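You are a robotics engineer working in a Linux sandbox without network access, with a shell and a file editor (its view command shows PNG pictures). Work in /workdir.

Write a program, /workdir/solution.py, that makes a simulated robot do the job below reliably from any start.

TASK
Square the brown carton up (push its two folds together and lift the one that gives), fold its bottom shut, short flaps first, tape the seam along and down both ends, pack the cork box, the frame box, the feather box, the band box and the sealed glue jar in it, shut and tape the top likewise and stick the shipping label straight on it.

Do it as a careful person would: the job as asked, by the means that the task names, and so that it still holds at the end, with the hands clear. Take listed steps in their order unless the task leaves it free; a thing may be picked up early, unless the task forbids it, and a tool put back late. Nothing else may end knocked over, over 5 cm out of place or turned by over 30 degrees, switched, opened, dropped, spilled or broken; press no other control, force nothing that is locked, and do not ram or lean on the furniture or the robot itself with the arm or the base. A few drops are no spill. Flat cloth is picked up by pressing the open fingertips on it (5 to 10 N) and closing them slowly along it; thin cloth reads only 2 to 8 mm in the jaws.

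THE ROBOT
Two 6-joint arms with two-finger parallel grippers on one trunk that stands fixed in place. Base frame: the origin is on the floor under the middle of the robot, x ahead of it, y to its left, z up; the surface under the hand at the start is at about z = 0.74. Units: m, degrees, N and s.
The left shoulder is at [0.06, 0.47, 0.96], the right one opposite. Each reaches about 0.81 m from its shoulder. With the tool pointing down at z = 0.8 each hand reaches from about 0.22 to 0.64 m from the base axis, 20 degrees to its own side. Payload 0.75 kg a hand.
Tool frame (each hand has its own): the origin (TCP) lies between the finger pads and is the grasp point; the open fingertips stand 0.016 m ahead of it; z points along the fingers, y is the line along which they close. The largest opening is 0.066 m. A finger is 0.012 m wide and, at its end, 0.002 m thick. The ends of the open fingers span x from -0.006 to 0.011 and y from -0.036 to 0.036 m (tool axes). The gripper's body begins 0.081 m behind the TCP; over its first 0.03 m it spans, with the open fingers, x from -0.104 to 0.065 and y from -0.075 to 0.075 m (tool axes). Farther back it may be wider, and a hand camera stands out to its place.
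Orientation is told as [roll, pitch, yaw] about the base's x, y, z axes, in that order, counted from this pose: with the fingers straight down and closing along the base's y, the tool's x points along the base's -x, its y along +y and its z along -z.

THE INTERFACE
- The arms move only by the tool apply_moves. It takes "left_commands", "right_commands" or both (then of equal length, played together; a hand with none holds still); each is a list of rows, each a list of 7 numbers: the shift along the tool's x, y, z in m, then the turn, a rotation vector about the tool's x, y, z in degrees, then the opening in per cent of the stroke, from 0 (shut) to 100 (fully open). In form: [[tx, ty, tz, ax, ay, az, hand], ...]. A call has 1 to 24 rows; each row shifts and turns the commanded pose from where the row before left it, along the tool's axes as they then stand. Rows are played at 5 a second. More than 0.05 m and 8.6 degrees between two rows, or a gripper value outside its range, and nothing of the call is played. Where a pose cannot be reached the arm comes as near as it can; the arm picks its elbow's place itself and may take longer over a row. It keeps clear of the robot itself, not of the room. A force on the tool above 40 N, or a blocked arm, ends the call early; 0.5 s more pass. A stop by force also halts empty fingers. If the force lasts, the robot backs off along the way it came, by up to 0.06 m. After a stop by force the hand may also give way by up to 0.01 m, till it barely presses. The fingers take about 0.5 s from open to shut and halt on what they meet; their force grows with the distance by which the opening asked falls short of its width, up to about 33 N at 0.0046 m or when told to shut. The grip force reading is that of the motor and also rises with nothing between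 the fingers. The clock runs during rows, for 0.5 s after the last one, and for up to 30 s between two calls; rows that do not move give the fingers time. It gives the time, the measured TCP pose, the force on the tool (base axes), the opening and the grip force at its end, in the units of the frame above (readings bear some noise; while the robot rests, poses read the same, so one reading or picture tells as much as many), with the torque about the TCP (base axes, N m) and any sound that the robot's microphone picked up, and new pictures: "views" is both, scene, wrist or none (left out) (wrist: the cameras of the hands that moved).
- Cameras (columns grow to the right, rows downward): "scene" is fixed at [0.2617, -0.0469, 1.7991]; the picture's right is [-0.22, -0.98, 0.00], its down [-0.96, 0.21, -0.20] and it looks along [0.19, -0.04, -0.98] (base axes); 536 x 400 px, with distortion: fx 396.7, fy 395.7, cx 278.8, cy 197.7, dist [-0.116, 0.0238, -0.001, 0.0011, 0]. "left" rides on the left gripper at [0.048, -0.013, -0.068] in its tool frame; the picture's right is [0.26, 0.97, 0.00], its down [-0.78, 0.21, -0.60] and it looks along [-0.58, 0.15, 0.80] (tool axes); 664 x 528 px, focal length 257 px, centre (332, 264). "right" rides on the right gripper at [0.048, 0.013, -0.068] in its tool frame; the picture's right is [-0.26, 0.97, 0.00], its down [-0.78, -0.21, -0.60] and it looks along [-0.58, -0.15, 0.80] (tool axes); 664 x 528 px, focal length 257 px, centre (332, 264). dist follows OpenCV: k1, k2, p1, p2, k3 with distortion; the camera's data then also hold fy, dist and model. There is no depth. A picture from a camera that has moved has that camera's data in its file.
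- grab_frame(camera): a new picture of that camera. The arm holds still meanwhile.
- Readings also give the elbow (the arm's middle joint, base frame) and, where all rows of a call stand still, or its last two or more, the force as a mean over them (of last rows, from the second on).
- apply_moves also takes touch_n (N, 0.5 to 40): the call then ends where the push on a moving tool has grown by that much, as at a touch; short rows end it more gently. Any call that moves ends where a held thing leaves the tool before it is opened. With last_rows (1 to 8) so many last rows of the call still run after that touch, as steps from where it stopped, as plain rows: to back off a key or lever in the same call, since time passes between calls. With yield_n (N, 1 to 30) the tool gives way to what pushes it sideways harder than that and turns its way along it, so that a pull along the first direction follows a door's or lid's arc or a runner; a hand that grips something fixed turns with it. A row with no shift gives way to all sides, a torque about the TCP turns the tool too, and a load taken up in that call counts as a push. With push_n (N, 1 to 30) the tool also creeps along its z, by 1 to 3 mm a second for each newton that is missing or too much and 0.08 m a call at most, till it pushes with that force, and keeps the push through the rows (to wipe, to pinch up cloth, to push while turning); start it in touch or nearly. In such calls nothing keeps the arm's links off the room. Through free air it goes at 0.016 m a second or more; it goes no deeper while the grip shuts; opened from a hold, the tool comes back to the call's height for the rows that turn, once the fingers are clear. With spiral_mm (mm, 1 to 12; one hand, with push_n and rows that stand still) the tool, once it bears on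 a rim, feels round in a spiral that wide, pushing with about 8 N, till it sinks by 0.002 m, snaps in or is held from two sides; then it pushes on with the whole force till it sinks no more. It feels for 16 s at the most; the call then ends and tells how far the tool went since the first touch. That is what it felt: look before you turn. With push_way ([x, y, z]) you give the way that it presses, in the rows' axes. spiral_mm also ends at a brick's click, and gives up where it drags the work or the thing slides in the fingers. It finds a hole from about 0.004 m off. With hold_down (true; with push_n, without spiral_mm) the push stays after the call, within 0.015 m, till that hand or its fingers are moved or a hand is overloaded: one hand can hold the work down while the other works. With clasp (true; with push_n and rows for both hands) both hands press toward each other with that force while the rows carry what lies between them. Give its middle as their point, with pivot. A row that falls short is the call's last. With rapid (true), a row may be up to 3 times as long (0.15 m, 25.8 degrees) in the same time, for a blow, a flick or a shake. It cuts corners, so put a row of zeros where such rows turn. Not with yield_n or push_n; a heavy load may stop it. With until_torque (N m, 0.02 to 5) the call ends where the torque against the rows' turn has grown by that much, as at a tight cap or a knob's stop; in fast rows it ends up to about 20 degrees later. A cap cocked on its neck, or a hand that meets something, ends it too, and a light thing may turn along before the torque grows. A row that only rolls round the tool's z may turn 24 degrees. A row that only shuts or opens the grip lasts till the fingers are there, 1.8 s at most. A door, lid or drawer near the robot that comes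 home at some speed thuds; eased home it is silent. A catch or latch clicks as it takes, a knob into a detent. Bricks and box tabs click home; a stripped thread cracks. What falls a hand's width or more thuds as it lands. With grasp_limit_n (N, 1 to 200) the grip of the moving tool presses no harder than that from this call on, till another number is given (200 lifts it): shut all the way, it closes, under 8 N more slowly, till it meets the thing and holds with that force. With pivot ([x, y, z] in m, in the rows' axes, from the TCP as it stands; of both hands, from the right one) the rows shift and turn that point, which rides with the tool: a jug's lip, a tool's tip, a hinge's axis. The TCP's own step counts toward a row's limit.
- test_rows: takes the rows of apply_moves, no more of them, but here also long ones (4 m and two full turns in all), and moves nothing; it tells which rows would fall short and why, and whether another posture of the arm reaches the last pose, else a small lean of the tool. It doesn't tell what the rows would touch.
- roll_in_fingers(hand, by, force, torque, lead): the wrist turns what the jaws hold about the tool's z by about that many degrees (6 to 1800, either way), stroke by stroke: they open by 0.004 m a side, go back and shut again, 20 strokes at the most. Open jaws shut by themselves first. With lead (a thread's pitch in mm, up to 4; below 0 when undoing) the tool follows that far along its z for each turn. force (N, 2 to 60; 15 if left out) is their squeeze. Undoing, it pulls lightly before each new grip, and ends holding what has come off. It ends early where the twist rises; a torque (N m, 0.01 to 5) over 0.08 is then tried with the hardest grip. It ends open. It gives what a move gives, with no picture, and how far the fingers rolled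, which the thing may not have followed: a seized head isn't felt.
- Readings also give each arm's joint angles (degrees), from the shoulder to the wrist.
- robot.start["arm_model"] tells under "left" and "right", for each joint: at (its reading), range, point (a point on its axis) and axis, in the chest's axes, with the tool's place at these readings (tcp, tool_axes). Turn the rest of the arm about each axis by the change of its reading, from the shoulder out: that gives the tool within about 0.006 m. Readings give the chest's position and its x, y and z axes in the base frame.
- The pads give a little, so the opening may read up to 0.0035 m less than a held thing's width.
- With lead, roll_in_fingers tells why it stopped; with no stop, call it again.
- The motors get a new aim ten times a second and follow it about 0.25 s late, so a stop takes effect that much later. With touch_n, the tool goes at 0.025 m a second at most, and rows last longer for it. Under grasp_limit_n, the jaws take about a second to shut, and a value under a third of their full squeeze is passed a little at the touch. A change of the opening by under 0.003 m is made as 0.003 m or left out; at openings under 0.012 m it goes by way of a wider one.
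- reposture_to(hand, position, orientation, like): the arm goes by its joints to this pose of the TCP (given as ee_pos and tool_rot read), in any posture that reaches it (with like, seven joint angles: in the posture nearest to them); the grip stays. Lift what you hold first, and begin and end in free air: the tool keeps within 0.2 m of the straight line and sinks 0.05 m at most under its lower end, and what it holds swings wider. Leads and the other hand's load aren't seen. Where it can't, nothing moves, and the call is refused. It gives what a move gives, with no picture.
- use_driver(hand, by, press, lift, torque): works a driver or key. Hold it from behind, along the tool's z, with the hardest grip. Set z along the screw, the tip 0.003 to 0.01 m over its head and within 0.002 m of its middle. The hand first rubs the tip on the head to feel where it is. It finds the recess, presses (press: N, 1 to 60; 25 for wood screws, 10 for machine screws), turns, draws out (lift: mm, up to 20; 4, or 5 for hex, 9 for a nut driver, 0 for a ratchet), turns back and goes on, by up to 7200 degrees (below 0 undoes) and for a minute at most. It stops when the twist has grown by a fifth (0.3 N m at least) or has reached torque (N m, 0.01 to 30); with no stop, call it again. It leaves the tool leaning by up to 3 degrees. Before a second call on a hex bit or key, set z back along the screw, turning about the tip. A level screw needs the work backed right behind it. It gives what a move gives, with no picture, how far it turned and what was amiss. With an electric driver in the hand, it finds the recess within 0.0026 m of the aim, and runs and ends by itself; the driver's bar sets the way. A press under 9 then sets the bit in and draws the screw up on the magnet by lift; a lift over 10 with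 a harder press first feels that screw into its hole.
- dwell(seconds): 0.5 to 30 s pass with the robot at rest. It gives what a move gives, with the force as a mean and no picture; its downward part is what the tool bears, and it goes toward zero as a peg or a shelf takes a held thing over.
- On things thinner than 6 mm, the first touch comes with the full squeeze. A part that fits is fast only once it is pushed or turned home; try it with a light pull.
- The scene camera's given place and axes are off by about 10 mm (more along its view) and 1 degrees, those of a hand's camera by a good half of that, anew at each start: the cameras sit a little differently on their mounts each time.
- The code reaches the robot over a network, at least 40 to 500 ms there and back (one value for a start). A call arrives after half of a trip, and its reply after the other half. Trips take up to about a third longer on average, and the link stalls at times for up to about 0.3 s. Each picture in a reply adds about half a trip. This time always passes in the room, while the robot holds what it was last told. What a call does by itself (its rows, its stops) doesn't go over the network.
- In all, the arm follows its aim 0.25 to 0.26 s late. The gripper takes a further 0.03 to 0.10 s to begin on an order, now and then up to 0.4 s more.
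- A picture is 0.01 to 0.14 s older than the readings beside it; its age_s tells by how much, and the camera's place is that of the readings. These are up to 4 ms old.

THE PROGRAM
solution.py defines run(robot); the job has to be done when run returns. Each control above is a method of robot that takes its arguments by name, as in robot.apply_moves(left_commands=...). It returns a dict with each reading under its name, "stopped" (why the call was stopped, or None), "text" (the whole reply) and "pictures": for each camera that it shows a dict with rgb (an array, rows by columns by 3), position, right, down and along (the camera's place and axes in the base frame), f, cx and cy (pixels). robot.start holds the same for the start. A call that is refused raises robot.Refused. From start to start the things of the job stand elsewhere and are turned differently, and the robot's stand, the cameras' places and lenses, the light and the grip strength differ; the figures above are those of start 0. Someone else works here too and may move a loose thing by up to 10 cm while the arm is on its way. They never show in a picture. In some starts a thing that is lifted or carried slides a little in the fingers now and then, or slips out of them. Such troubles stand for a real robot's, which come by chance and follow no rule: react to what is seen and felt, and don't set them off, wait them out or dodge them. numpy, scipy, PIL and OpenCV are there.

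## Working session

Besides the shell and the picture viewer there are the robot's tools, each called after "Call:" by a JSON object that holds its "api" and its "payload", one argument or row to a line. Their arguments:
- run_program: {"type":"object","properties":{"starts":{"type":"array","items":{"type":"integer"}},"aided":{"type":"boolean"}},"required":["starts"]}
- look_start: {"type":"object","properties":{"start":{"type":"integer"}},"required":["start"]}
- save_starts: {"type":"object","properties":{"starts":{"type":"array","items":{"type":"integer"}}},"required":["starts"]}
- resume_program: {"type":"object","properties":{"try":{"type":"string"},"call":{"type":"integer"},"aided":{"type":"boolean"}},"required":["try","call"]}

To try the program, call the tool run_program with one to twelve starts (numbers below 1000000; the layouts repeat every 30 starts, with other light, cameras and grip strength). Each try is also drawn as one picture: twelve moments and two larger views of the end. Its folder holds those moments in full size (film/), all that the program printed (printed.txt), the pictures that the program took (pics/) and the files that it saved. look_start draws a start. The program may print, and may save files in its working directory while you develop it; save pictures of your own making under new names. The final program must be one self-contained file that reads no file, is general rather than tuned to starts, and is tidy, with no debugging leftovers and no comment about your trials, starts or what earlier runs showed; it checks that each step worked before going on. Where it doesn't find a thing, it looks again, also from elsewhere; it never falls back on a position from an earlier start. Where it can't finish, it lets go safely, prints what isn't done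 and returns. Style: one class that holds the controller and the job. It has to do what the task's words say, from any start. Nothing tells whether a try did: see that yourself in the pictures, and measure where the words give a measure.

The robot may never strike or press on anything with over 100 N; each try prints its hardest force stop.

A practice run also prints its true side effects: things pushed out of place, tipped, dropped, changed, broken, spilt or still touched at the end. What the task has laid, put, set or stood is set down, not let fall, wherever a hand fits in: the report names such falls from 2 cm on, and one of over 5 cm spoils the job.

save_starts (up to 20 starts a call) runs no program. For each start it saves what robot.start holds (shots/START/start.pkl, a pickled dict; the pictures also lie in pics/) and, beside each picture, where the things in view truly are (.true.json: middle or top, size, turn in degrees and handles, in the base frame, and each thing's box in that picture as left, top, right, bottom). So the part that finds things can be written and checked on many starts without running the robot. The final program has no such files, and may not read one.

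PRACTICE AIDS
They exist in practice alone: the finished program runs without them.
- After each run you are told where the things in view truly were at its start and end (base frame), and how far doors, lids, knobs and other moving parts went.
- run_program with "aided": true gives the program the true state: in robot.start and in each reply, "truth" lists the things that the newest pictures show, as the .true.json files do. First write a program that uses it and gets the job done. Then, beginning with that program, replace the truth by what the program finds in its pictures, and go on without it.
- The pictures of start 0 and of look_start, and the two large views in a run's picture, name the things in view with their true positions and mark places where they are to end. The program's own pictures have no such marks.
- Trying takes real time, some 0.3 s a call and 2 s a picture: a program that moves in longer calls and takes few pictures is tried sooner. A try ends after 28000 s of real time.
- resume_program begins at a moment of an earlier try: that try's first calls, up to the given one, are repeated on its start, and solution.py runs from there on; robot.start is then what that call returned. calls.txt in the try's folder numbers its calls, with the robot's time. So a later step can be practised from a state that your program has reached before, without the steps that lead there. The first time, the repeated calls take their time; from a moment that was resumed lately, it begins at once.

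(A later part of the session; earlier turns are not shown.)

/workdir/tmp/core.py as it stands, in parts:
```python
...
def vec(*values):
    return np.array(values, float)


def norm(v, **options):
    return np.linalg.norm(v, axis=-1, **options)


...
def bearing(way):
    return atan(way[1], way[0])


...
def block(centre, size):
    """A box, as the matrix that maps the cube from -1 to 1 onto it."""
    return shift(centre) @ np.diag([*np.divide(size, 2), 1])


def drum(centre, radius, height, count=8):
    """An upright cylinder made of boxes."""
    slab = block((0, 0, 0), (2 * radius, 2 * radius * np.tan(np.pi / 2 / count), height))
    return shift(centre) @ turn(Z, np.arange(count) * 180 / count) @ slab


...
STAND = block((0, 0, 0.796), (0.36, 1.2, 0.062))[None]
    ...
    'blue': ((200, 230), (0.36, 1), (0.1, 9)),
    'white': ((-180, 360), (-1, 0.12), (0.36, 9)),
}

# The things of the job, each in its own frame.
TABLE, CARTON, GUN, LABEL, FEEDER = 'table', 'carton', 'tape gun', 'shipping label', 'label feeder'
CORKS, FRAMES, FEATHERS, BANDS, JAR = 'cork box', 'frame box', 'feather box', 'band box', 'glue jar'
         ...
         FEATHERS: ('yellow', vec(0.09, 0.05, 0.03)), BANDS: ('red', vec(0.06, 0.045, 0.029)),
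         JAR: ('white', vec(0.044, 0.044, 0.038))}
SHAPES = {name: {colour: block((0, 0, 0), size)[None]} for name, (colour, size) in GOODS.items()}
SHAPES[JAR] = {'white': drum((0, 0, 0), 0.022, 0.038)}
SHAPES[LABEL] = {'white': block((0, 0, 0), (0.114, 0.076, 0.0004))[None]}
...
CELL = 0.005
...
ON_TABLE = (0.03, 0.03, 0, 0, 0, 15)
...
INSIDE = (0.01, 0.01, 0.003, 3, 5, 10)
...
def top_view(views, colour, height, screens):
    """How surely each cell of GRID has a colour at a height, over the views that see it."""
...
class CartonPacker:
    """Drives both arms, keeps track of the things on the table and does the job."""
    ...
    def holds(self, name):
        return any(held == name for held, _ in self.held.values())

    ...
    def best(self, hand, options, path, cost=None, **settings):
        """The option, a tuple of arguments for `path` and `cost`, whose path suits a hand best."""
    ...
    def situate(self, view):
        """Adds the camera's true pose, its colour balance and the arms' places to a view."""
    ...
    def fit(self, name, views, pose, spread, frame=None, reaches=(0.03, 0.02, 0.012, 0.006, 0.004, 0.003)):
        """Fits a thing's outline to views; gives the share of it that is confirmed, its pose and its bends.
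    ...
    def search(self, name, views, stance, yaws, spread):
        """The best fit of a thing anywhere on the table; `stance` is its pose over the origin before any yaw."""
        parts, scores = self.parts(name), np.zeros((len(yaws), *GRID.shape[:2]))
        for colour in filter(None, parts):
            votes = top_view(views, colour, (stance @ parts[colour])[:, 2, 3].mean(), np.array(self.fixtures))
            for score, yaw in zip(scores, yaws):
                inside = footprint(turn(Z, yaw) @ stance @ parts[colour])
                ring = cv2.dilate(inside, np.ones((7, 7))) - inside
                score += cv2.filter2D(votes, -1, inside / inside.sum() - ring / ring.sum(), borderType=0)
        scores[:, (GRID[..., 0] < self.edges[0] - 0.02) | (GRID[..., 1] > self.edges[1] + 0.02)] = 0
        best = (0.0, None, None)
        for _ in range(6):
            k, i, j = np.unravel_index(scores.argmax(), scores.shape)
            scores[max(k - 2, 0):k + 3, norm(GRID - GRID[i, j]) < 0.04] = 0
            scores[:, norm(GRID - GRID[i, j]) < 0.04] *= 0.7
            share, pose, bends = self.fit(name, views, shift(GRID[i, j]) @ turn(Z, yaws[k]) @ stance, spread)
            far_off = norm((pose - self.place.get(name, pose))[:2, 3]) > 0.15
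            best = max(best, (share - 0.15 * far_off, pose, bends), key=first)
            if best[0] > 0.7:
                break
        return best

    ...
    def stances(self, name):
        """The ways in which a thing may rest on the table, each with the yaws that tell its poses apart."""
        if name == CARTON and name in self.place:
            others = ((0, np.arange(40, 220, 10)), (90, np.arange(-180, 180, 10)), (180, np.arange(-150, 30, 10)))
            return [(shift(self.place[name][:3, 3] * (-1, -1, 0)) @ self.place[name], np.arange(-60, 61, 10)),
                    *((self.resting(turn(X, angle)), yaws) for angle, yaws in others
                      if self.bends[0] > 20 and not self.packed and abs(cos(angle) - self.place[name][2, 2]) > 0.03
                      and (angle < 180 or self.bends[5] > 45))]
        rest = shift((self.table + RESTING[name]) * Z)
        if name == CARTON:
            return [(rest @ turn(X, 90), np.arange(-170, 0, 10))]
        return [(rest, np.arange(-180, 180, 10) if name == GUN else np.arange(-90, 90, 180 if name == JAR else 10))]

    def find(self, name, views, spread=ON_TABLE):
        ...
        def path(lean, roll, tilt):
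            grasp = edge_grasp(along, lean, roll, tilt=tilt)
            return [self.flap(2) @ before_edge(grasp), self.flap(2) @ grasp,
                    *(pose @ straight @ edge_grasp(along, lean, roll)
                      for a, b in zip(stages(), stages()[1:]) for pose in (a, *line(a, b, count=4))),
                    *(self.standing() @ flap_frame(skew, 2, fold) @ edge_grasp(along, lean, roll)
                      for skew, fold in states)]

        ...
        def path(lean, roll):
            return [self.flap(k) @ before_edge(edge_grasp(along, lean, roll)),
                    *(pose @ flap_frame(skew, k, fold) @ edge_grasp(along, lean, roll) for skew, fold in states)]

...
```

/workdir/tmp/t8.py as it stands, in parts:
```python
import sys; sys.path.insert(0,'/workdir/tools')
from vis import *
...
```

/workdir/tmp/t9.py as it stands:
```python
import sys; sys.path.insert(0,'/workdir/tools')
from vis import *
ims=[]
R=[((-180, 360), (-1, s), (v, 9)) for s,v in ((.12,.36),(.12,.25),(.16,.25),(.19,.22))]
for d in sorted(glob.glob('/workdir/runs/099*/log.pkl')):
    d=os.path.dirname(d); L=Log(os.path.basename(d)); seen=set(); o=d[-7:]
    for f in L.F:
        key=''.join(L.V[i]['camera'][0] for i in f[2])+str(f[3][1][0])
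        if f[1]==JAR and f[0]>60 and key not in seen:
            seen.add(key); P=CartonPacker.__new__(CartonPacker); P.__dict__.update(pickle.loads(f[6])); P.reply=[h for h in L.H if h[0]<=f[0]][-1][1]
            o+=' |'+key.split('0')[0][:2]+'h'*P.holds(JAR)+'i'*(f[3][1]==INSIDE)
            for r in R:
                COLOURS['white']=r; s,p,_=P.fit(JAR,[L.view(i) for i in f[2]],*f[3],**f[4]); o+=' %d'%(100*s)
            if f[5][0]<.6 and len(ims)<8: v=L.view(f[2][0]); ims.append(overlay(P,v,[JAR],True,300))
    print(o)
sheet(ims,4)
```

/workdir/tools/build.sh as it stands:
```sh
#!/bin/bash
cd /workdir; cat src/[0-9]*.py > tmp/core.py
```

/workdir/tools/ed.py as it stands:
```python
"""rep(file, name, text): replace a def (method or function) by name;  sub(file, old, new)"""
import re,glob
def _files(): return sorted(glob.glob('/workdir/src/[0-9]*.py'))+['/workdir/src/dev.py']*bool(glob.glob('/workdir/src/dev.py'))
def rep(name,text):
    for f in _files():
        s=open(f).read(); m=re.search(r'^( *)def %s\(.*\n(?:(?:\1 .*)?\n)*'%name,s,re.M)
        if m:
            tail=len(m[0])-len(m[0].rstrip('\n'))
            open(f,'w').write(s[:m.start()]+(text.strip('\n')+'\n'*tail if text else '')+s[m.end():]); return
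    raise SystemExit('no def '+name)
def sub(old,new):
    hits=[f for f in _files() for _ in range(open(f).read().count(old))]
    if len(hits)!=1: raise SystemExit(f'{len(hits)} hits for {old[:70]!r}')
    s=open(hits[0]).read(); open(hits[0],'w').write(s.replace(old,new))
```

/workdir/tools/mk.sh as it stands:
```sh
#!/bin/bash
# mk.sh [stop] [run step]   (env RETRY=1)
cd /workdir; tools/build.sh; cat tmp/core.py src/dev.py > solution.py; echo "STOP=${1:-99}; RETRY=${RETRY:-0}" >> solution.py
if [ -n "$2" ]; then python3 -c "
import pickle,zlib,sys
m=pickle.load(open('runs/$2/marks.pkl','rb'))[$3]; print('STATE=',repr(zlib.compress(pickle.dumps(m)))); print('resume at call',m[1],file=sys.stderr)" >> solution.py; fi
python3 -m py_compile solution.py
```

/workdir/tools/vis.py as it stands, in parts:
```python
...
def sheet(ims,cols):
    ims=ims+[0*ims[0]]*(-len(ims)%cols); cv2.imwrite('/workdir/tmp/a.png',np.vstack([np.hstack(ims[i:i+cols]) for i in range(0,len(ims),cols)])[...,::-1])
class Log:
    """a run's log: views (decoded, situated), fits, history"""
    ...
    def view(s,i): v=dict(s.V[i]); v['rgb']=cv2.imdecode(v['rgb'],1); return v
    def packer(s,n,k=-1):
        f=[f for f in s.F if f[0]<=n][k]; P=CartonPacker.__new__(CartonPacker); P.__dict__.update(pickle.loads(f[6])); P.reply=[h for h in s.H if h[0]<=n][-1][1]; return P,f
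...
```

View /workdir/tmp/a.png

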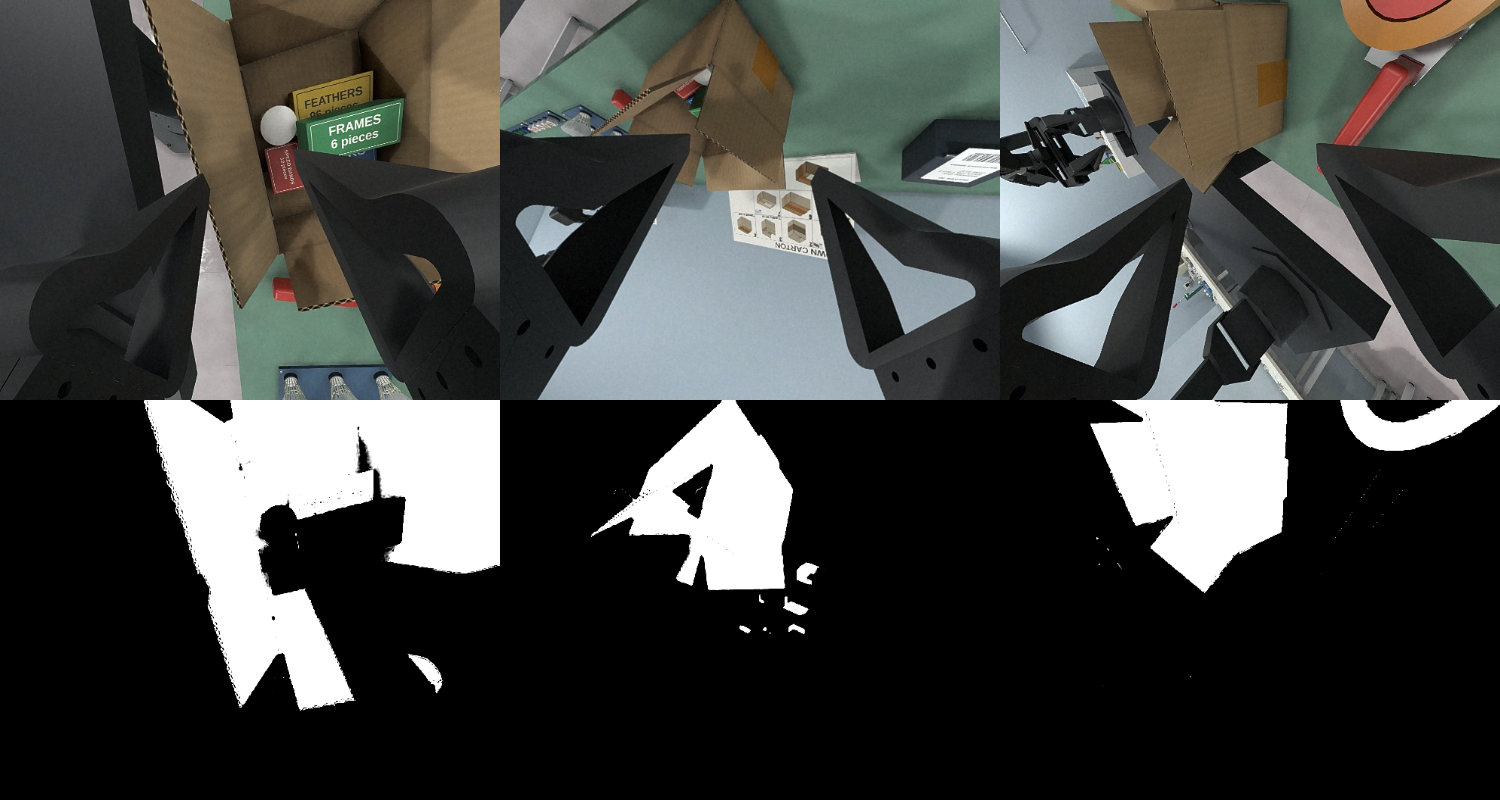

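```bash
cd /workdir && sed -i "s/(f\[3\]\[1\]==INSIDE)/(tuple(f[3][1])==INSIDE)/" tmp/t9.py; python3 tmp/t9.py | cut -c1-200
```

```text
_start1 |s3 65 63 73 84 |ls 89 89 89 89 |l 89 89 89 89 |slh 61 66 75 75 |rs 78 83 91 91 |r 63 87 81 85 |rh 38 38 47 61 |sri 79 69 53 72
start12 |s3 81 81 86 87 |ls 89 89 89 90 |l 89 88 89 89 |slh 66 66 69 69 |rs 64 78 80 88 |r 51 61 73 80 |s 49 60 63 58 |rh 47 55 70 72 |sri 57 54 57 58
start13 |s3 74 76 77 78 |ls 60 66 72 76
start14 |s3 77 77 78 82 |ls 78 78 73 81 |l 80 80 80 83 |slh 68 68 68 68 |rs 75 80 88 88 |r 70 89 90 89 |rh 46 51 70 80 |sri 55 59 67 69
start15 |s3 73 73 77 82 |ls 92 92 92 92 |l 81 82 81 87 |slh 66 72 77 77 |rs 74 74 75 83 |r 80 80 80 81 |rh 36 36 65 76 |sri 59 54 57 63
start17 |s3 90 90 90 90
start18 |s3 71 71 72 80 |ls 87 87 88 90 |l 92 92 92 90 |slh 80 80 80 80 |rs 77 83 84 90 |r 65 86 86 86 |rh 35 40 53 72 |sri 55 61 63 71
start19 |s3 77 77 77 80 |ls 93 93 92 93 |l 88 88 87 87 |slh 72 72 70 70 |rs 54 75 71 73 |r 45 60 58 69 |sl 77 76 83 84 |rh 62 62 70 84 |sri 77 78 85 75
start20 |s3 58 61 69 73 |ls 71 70 78 84 |l 89 89 89 89 |slh 65 65 80 80 |rs 0 0 0 0 |r 77 90 91 91 |rh 60 60 80 80 |sri 61 61 58 67
start38 |s3 84 84 84 84 |ls 84 84 84 84 |l 75 75 77 75 |slh 62 62 77 77 |rs 83 83 83 85 |r 81 81 82 82 |rh 67 67 71 80 |sri 69 69 72 82
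```

```bash
cd /workdir && cat > tmp/e.py <<'E'
import sys; sys.path.insert(0,'/workdir/tools')
from ed import *
sub("""    'white': ((-180, 360), (-1, 0.12), (0.36, 9)),
""","""    'white': ((-180, 360), (-1, 0.12), (0.36, 9)),
    'pale': ((-180, 360), (-1, 0.18), (0.22, 9)),
""")
sub("JAR: ('white',","JAR: ('pale',")
sub("SHAPES[JAR] = {'white'","SHAPES[JAR] = {'pale'")
sub("""        return [(rest, np.arange(-180, 180, 10) if name == GUN else np.arange(-90, 90, 180 if name == JAR else 10))]
""","""        yaws = {GUN: np.arange(-180, 180, 10), JAR: np.zeros(1)}.get(name, np.arange(-90, 90, 10))
        return [(rest, bearing(self.place.get(name, rest)[:3, 0]) + yaws)]
""")
E
python3 tmp/e.py; tools/build.sh; cat > tmp/t9.py <<'E'
import sys; sys.path.insert(0,'/workdir/tools')
from vis import *
for d in sorted(glob.glob('/workdir/runs/09[679]*/log.pkl')):
    d=os.path.dirname(d); L=Log(os.path.basename(d))
    if L.H[0][0]>5: continue
    P,f=L.packer(64); true=P.place.pop(JAR); e=P.edges; P.edges=vec(.15,.55); fx=P.fixtures; P.fixtures=[*STAND]
    V=[P.situate(L.view(v['id'])) for v in L.V if v['n']<=60]
    r=P.search(JAR,V,*P.stances(JAR)[0],(0.03,0.03,0.01,0,0,15)); o='%s %.2f %s'%(d[-11:],r[0],((r[1]-true)[:3,3]*1e3).round())
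    P.fixtures=[*STAND,true@block((0,0,0),(.08,.08,.06))]
    r=P.search(JAR,V,*P.stances(JAR)[0],(0.03,0.03,0.01,0,0,15)); o+=' hidden: %.2f %s'%(r[0],r[1] is not None and r[1][:2,3])
    P.fixtures=fx+P.fixtures[1:]; P.edges=e; P.place[JAR]=true
    r=P.search(JAR,V[:1],*P.stances(JAR)[0],ON_TABLE); o+=' scene only hidden: %.2f %s'%(r[0],r[1] is not None and r[1][:2,3])
    print(o)
E
python3 tmp/t9.py | cut -c1-200; (time python3 tools/dry.py 1 14) > tmp/dry.txt 2>&1 &
```

```text
Traceback (most recent call last):
  File "/workdir/tmp/t9.py", line 6, in <module>
    P,f=L.packer(64); true=P.place.pop(JAR); e=P.edges; P.edges=vec(.15,.55); fx=P.fixtures; P.fixtures=[*STAND]
        ~~~~~~~~^^^^
  File "/workdir/tools/vis.py", line 27, in packer
    f=[f for f in s.F if f[0]<=n][k]; P=CartonPacker.__new__(CartonPacker); P.__dict__.update(pickle.loads(f[6])); P.reply=[h for h in s.H if h[0]<=n][-1][1]; return P,f
      ~~~~~~~~~~~~~~~~~~~~~~~~~~~^^^
IndexError: list index out of range
```

```bash
cd /workdir && sed -i "s/if L.H\[0\]\[0\]>5: continue/if not L.F or L.F[0][0]>62: continue/" tmp/t9.py; python3 tmp/t9.py | cut -c1-200
```

```text
097_start13 0.86 [ 0.  0. -1.] hidden: 0.49 [ 0.34  -0.789] scene only hidden: 0.34 [ 0.737 -0.4  ]
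097_start14 0.54 [   34. -1102.     3.] hidden: 0.54 [ 0.662 -0.802] scene only hidden: 0.47 [0.679 0.194]
097_start38 0.74 [-0.  0.  0.] hidden: 0.50 [ 0.458 -0.776] scene only hidden: 0.45 [ 0.729 -0.466]
/099_start1 0.86 [ 0. -0.  1.] hidden: 0.43 [ 0.537 -0.776] scene only hidden: 0.29 [ 0.738 -0.462]
099_start12 0.82 [-0. -0.  0.] hidden: 0.39 [ 0.23  -0.817] scene only hidden: 0.37 [ 0.827 -0.544]
099_start13 0.84 [ 0.  0. -1.] hidden: 0.54 [ 0.34  -0.783] scene only hidden: 0.44 [ 0.75  -0.489]
099_start14 0.49 [   34. -1099.     5.] hidden: 0.49 [ 0.663 -0.799] scene only hidden: 0.44 [0.679 0.193]
099_start15 0.91 [-0. -0. -0.] hidden: 0.50 [ 0.709 -0.339] scene only hidden: 0.43 [ 0.522 -0.628]
099_start17 0.93 [-0. -0.  0.] hidden: 0.47 [ 0.408 -0.788] scene only hidden: 0.53 [ 0.754 -0.33 ]
099_start18 0.85 [-0. -0. -0.] hidden: 0.42 [ 0.533 -0.69 ] scene only hidden: 0.58 [0.744 0.086]
099_start19 0.87 [-0. -0. -1.] hidden: 0.52 [ 0.35  -0.697] scene only hidden: 0.33 [0.688 0.415]
099_start20 0.53 [-212. -995.    6.] hidden: 0.53 [ 0.351 -0.758] scene only hidden: 0.56 [ 0.564 -0.529]
099_start38 0.74 [0. 0. 1.] hidden: 0.52 [ 0.455 -0.779] scene only hidden: 0.41 [ 0.725 -0.463]
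```

```bash
cd /workdir && cat > tmp/t10.py <<'E'
import sys; sys.path.insert(0,'/workdir/tools')
from vis import *
ims=[]
for run in ('099_start14','099_start20','099_start18'):
    L=Log(run)
    P,f=L.packer(64); true=P.place.pop(JAR); print(true[:3,3],P.edges)
    V=[P.situate(L.view(v['id'])) for v in L.V if v['n']<=60]
    for c,h in (('white',0),('white',.019),('pale',0)):
        t=top_view(V,c,true[2,3]+h,STAND); im=cv2.resize(np.uint8(np.dstack([t]*3)*255),None,fx=2,fy=2,interpolation=0)
        cv2.circle(im,(int((true[1,3]+.8)/CELL*2),int((true[0,3]-.15)/CELL*2)),20,(255,0,0)); ims.append(im[::-1,::-1])
sheet(ims,3)
E
python3 tmp/t10.py
```

```text
[0.628 0.3   0.757] [0.25  0.405]
[0.563 0.237 0.759] [0.255 0.355]
[0.539 0.309 0.758] [0.245 0.405]
```

View /workdir/tmp/a.png

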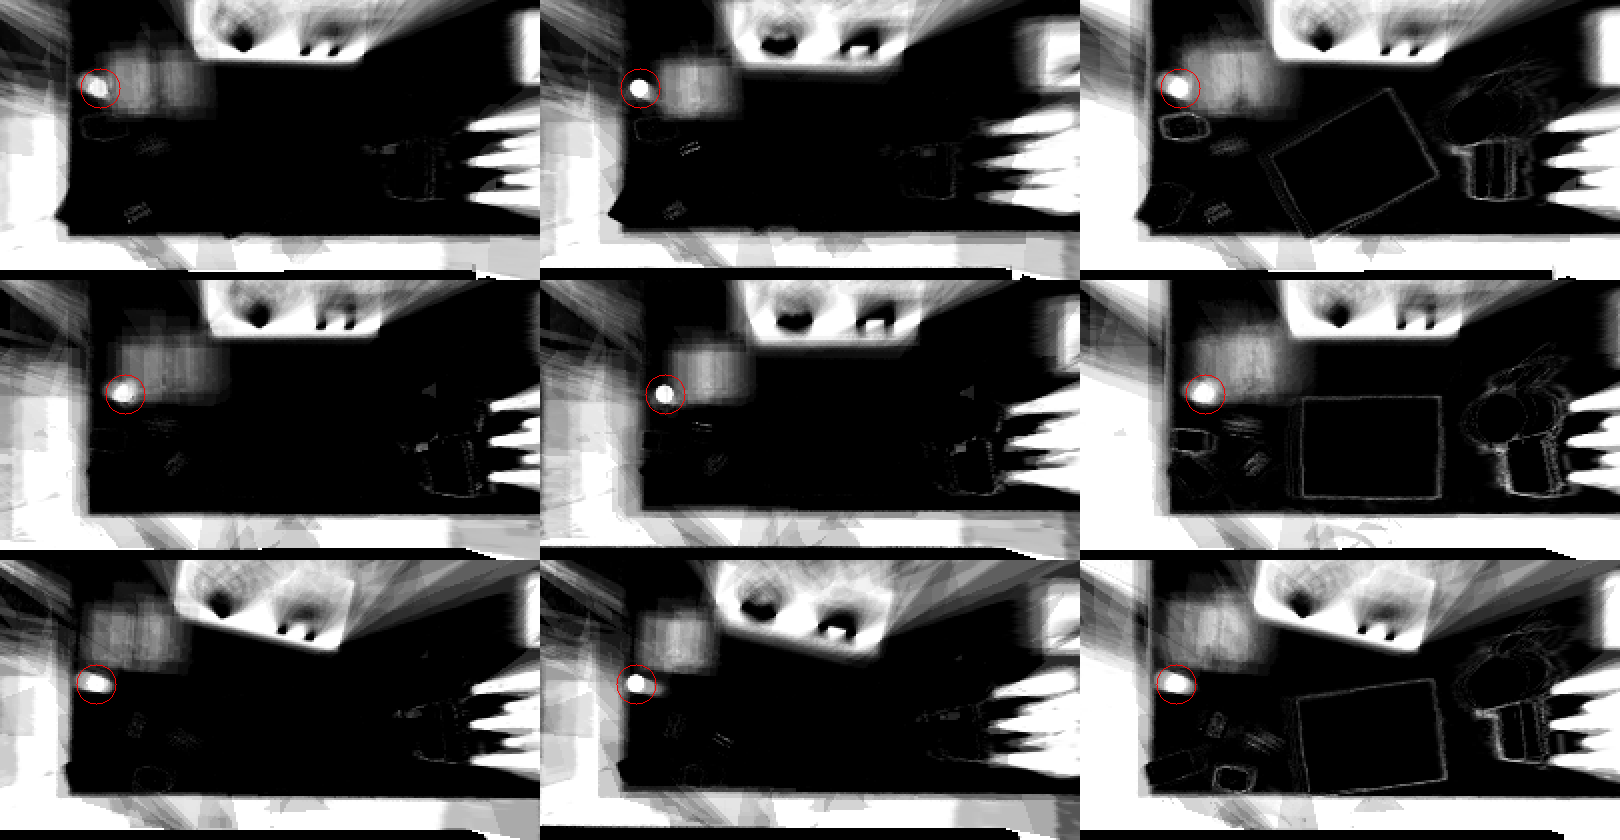

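```bash
cd /workdir && cat > tmp/e.py <<'E'
import sys; sys.path.insert(0,'/workdir/tools')
from ed import *
sub("SHAPES[JAR] = {'pale': drum((0, 0, 0), 0.022, 0.038)}","SHAPES[JAR] = {'pale': drum((0, 0, 0), 0.022, 0.038), 'white': drum(0.019 * Z, 0.022, 0.0004)}")
sub("""            if best[0] > 0.7:
                break""","""            if best[0] > 0.7 or scores.max() < 0.15:
                break""")
E
python3 tmp/e.py; tools/build.sh; python3 tmp/t9.py | cut -c1-200;  cat > tmp/t11.py <<'E'
import sys; sys.path.insert(0,'/workdir/tools')
from vis import *
for d in sorted(glob.glob('/workdir/runs/099*/log.pkl')):
    d=os.path.dirname(d); L=Log(os.path.basename(d)); seen=set(); o=d[-7:]
    for f in L.F:
        key=''.join(L.V[i]['camera'][0] for i in f[2])+str(f[3][1][0])
        if f[1]==JAR and f[0]>60 and key not in seen:
            seen.add(key); P=CartonPacker.__new__(CartonPacker); P.__dict__.update(pickle.loads(f[6])); P.reply=[h for h in L.H if h[0]<=f[0]][-1][1]
            o+=' |'+key.split('0')[0][:2]+'h'*P.holds(JAR)+'i'*(tuple(f[3][1])==INSIDE)
            s,p,_=P.fit(JAR,[L.view(i) for i in f[2]],*f[3],**f[4]); o+=' %d>%d %.1f'%(100*f[5][0],100*s,1e3*norm((p-f[5][1])[:3,3]))
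    print(o)
E
python3 tmp/t11.py | cut -c1-200
```

```text
097_start13 0.89 [-0.  0. -1.] hidden: 0.48 [ 0.342 -0.78 ] scene only hidden: 0.40 [ 0.727 -0.394]
097_start14 0.88 [-0.  0. -1.] hidden: 0.46 [ 0.445 -0.66 ] scene only hidden: 0.41 [ 0.709 -0.248]
097_start38 0.86 [-0. -1. -1.] hidden: 0.53 [ 0.544 -0.767] scene only hidden: 0.36 [ 0.686 -0.369]
/099_start1 0.90 [-0. -0.  0.] hidden: 0.42 [ 0.35  -0.785] scene only hidden: 0.37 [ 0.732 -0.301]
099_start12 0.86 [-0. -0. -2.] hidden: 0.40 [ 0.362 -0.808] scene only hidden: 0.37 [ 0.69 -0.4 ]
099_start13 0.89 [-0.  0. -1.] hidden: 0.46 [ 0.725 -0.395] scene only hidden: 0.38 [ 0.727 -0.393]
099_start14 0.89 [-0.  0. -1.] hidden: 0.50 [ 0.535 -0.66 ] scene only hidden: 0.43 [ 0.71  -0.249]
099_start15 0.91 [-0. -0. -1.] hidden: 0.45 [ 0.689 -0.406] scene only hidden: 0.42 [ 0.708 -0.336]
099_start17 0.90 [-0. -0. -1.] hidden: 0.45 [ 0.541 -0.79 ] scene only hidden: 0.45 [0.639 0.035]
099_start18 0.87 [-0. -0. -1.] hidden: 0.45 [ 0.53 -0.67] scene only hidden: 0.42 [ 0.661 -0.188]
099_start19 0.87 [-0. -0. -2.] hidden: 0.45 [ 0.351 -0.697] scene only hidden: 0.44 [ 0.687 -0.289]
099_start20 0.88 [-0.  0. -1.] hidden: 0.49 [ 0.354 -0.719] scene only hidden: 0.45 [ 0.563 -0.528]
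099_start38 0.85 [-0. -0. -1.] hidden: 0.52 [ 0.546 -0.77 ] scene only hidden: 0.37 [ 0.706 -0.447]
_start1 |s3 64>92 0.0 |ls 89>93 1.0 |l 89>94 0.9 |slh 58>76 0.8 |rs 80>85 1.7 |r 63>92 1.3 |rh 38>72 0.6 |sri 67>80 4.9
start12 |s3 83>88 0.0 |ls 89>89 1.1 |l 90>91 1.2 |slh 69>73 0.3 |rs 64>88 1.9 |r 53>92 1.3 |s 49>38 0.6 |rh 47>81 0.4 |sri 72>76 7.6
start13 |s3 76>86 0.0 |ls 58>85 2.2
start14 |s3 77>88 0.0 |ls 77>87 1.5 |l 80>93 1.1 |slh 68>72 0.8 |rs 76>88 1.5 |r 70>94 1.1 |rh 51>85 0.6 |sri 55>83 0.3
start15 |s3 73>88 0.0 |ls 92>92 1.4 |l 82>91 1.3 |slh 66>69 0.7 |rs 75>88 1.9 |r 80>90 1.3 |rh 36>80 0.3 |sri 53>68 5.5
start17 |s3 90>86 0.0
start18 |s3 71>85 0.0 |ls 87>89 1.4 |l 92>91 1.0 |slh 80>64 1.7 |rs 74>89 0.9 |r 65>89 1.5 |rh 35>76 0.3 |sri 56>74 4.6
start19 |s3 77>82 0.0 |ls 93>86 1.5 |l 87>90 1.5 |slh 72>80 1.5 |rs 53>83 2.3 |r 45>90 1.2 |sl 76>88 0.6 |rh 60>88 0.2 |sri 78>82 7.3
start20 |s3 56>86 0.0 |ls 71>93 1.7 |l 89>93 1.6 |slh 68>84 0.5 |rs 0>1 26.9 |r 77>93 0.9 |rh 60>86 0.3 |sri 63>50 8.0
start38 |s3 80>91 0.0 |ls 81>89 2.0 |l 75>90 1.3 |slh 62>82 1.2 |rs 82>90 1.7 |r 82>90 1.7 |rh 65>84 0.3 |sri 69>83 6.7
```

```bash
cd /workdir && sleep 240; cat tmp/dry.txt | cut -c1-200 | head -50; pgrep -f dry.py
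```

```text
4467
4474
4475
```

```bash
cd /workdir && for i in $(seq 55); do pgrep -f tools/dry.py >/dev/null || break; sleep 10; done; cat tmp/dry.txt | cut -c1-200 | head -50; cat tools/dry.py | cut -c1-220
```

```text
0 1 PULL x
2 3 4 5 6 7 8 9 10 11 12 13 14 15 16 17 18 19 20 21 22 23 24 25 26 27 28 29 
real	13m12.962s
user	20m13.953s
sys	0m29.317s
"""dry.py first_step last_step [layouts]: kinematic dry run with perfect perception"""
import os; os.environ['OMP_NUM_THREADS']=os.environ['OPENBLAS_NUM_THREADS']='1'
import sys,pickle,traceback,time,copy; sys.path.insert(0,'/workdir/tmp')
import core
from core import *
np.set_printoptions(precision=3,suppress=True,linewidth=200)
VERB=int(os.environ.get('V',0))
class Dry(CartonPacker):
    def __init__(s,k):
        class R: start={}; reposture_to=dwell=lambda *a,**k:{}
        s.aim={h:inverse(h,shift((0.3,0.6*SIDE[h],1.05))@pointing(0,90),1) for h in HANDS}
        super().__init__(R()); s.__dict__.update(pickle.load(open('/workdir/tmp/layouts.pkl','rb'))[k]); s.unknown=[]; s.out=[]; s.calls=s.pics=0; s.g={}
    def read_pose(s,h): return forward(h,s.aim[h])[0]
    def joints(s,h): return s.aim[h]
    def gap(s,h): return s.g.get(h,.002) if s.opening[h]==0 else s.opening[h]
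    def pick(s,h,n,g,w,*a,**k): s.g[h]=w; r=super().pick(h,n,g,w,*a,**k); del s.g[h]; s.pk=getattr(s,'pk','')+(n[:2] if h==LEFT else n[:2].upper()); return r
    def command(s,h,q,f): s.aim[h]=q; return np.eye(4)
    def send(s,rows,**k): s.sent={h:np.eye(4) for h in HANDS}; s.calls+=1+len(rows)//24
    def play(s,paths,*a,**k):
        st=[f for f in traceback.extract_stack() if f.name not in('play','go','go_by','touch','press','grip','trim','go_both')][-1]
        for h,p in paths.items():
            q=s.posture(h,np.array(p)); m=s.leeway(h,q).min()
            if m<3: s.note(f'LEE {st.name}:{st.lineno} {h[0]} {m:.0f} {q[s.leeway(h,q).argmin()].round()}')
            elif st.name!='travel':
                r=s.gauge(h,None,[n for n in (*GOODS,GUN,LABEL,FEEDER) if n!=FEEDER and distance(s.goal(h)[None,:3,3],s.place[n]@s.body(n)).min()<.075]+s.packed,True)(q[::-3]).min(0); r[-3]+=.004
                if h in s.held or st.name=="fold_short_flap": r[-15:-2]+=1
                if r.min()<-.002: s.note(f'HIT {st.name}:{st.lineno} {h[0]} {r.min()*1e3:.0f} {r.argmin()-len(r)}')
        super().play(paths,*a,**k)
    def note(s,t):
        if re.match(r'HIT (fold_long_flaps:\d+ r -\d+ -8|(lay|rub)_label:\d+ r -\d -2$)',t) or 'HIT' in t and s.holds(LABEL): return
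        if not any(o.split()[:2]==t.split()[:2] for o in s.out): s.out.append(t+getattr(s,'tag',''))
    def look(s,*c): s.pics+=len(c); return []
    def see(s,n,c='abc',*a,**k): s.pics+=len(c); return 0
    def fit(s,n,v,p,*a,**k): return 1,p,s.bends.copy()
    def review(s): s.pics+=1
    def check_grip(s,h,*c): s.pics+=1; return True
    def press_tape(s,f): s.press(RIGHT,f); return True
    def see_fold(s,k,v): s.bends[1+k]=90
    def reposture(s,h,q): s.aim[h]=q; s.adrift.discard(h)
    def taped_share(s,*a): return 1
    def find(s,*a,**k): return True
    def trace(s,*a): pass
    def pull_carton(s,l): s.note('PULL x'); super().pull_carton(l)
    def best(s,h,o,*a,**k):
        o=list(o)
        if VERB>1 and traceback.extract_stack()[-2].name==os.environ.get('FN'):
            room=s.gauge(h,k.get('opening'),k.get('skip',()),True); R=[]
            for x in o:
                q=s.posture(h,np.array(a[0](*x)),k.get('bend',1)); l=s.leeway(h,q); g=room(np.nan_to_num(q)); i,j=np.unravel_index(g.argmin(),g.shape)
                R.append((-min(l.min(),1e3*g.min())+99*(np.abs(np.diff(q,axis=0,prepend=q[:1])).max()>150),f'{x} lee {l.min():.0f}@{l.argmin()} {q[l.argmin()].round()} room {g.min()*1e3:.0f}@{i} box {j},{j-g.shape[1]}'))
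            for r in sorted(R)[:int(os.environ.get('TOP',4))]: print(h,r[1])
        r=super().best(h,o,*a,**k)
        if VERB: s.out.append(str(r).replace(" ",""))
        return r
def one(k):
    P=Dry(k); t=time.time(); f=f'/workdir/tmp/dry/{k}_%d.pkl'
    try:
        if A>1: P.__dict__.update(pickle.load(open(f%A,'rb')))
        for i,(w,step) in list(enumerate(P.steps()))[A:B+1]:
            J=float(os.environ.get('J',0))
            if J and i>=3 and i!=14:
                R=np.random.default_rng([k,i,int(os.environ.get('SEED',0))]); pk=6<=i<=11; c=P.place[CARTON]
                d=heading(R.uniform(0,360))*J*(.5 if pk else 1); spot,yaw=(PACKING_SPOT,PACKING_YAW) if pk else (WORK_SPOT,WORK_YAW); dy=R.choice([-1,1])*J*(140 if pk else 280)
                P.place[CARTON]=P.standing(spot+d[:2],yaw+dy); n0=len(P.out); P.tag=f'[{i} {d[0]*1e3:.0f},{d[1]*1e3:.0f},{dy:.0f}]'
            step(); pickle.dump({a:b for a,b in P.__dict__.items() if a not in('robot','out','pk')},open(f%(i+1)+'j'*bool(J),'wb'))
    except Exception as e: P.out.append(getattr(P,'tag','')+f'ERR {e!r} '+' '.join(f'{f.name}:{f.lineno}' for f in traceback.extract_tb(e.__traceback__)[1:]))
    c=P.place[CARTON]; return f'{k} '+(f'{time.time()-t:.0f}s c{P.calls} p{P.pics} ({c[0,3]:.2f},{c[1,3]:.2f},{bearing(c[:3,0]):.0f}) '+getattr(P,'pk','')+' ')*bool(VERB)+' '.join(P.out)
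if __name__=='__main__':
    import multiprocessing as mp; os.makedirs('/workdir/tmp/dry',exist_ok=True); A,B=map(int,sys.argv[1:3])
    for l in mp.Pool(2).imap(one,list(map(int,sys.argv[3:])) or range(30)): print(l[:int(os.environ.get('W',260))],end='\n' if len(l)>4 else '')
```

```bash
cd /workdir && RETRY=1 tools/mk.sh; rm -f runs/0[0-8]*/log.pkl; df -h /workdir | tail -1
```

```text
/dev/vda        252G  3.1G   79G   4% /
```

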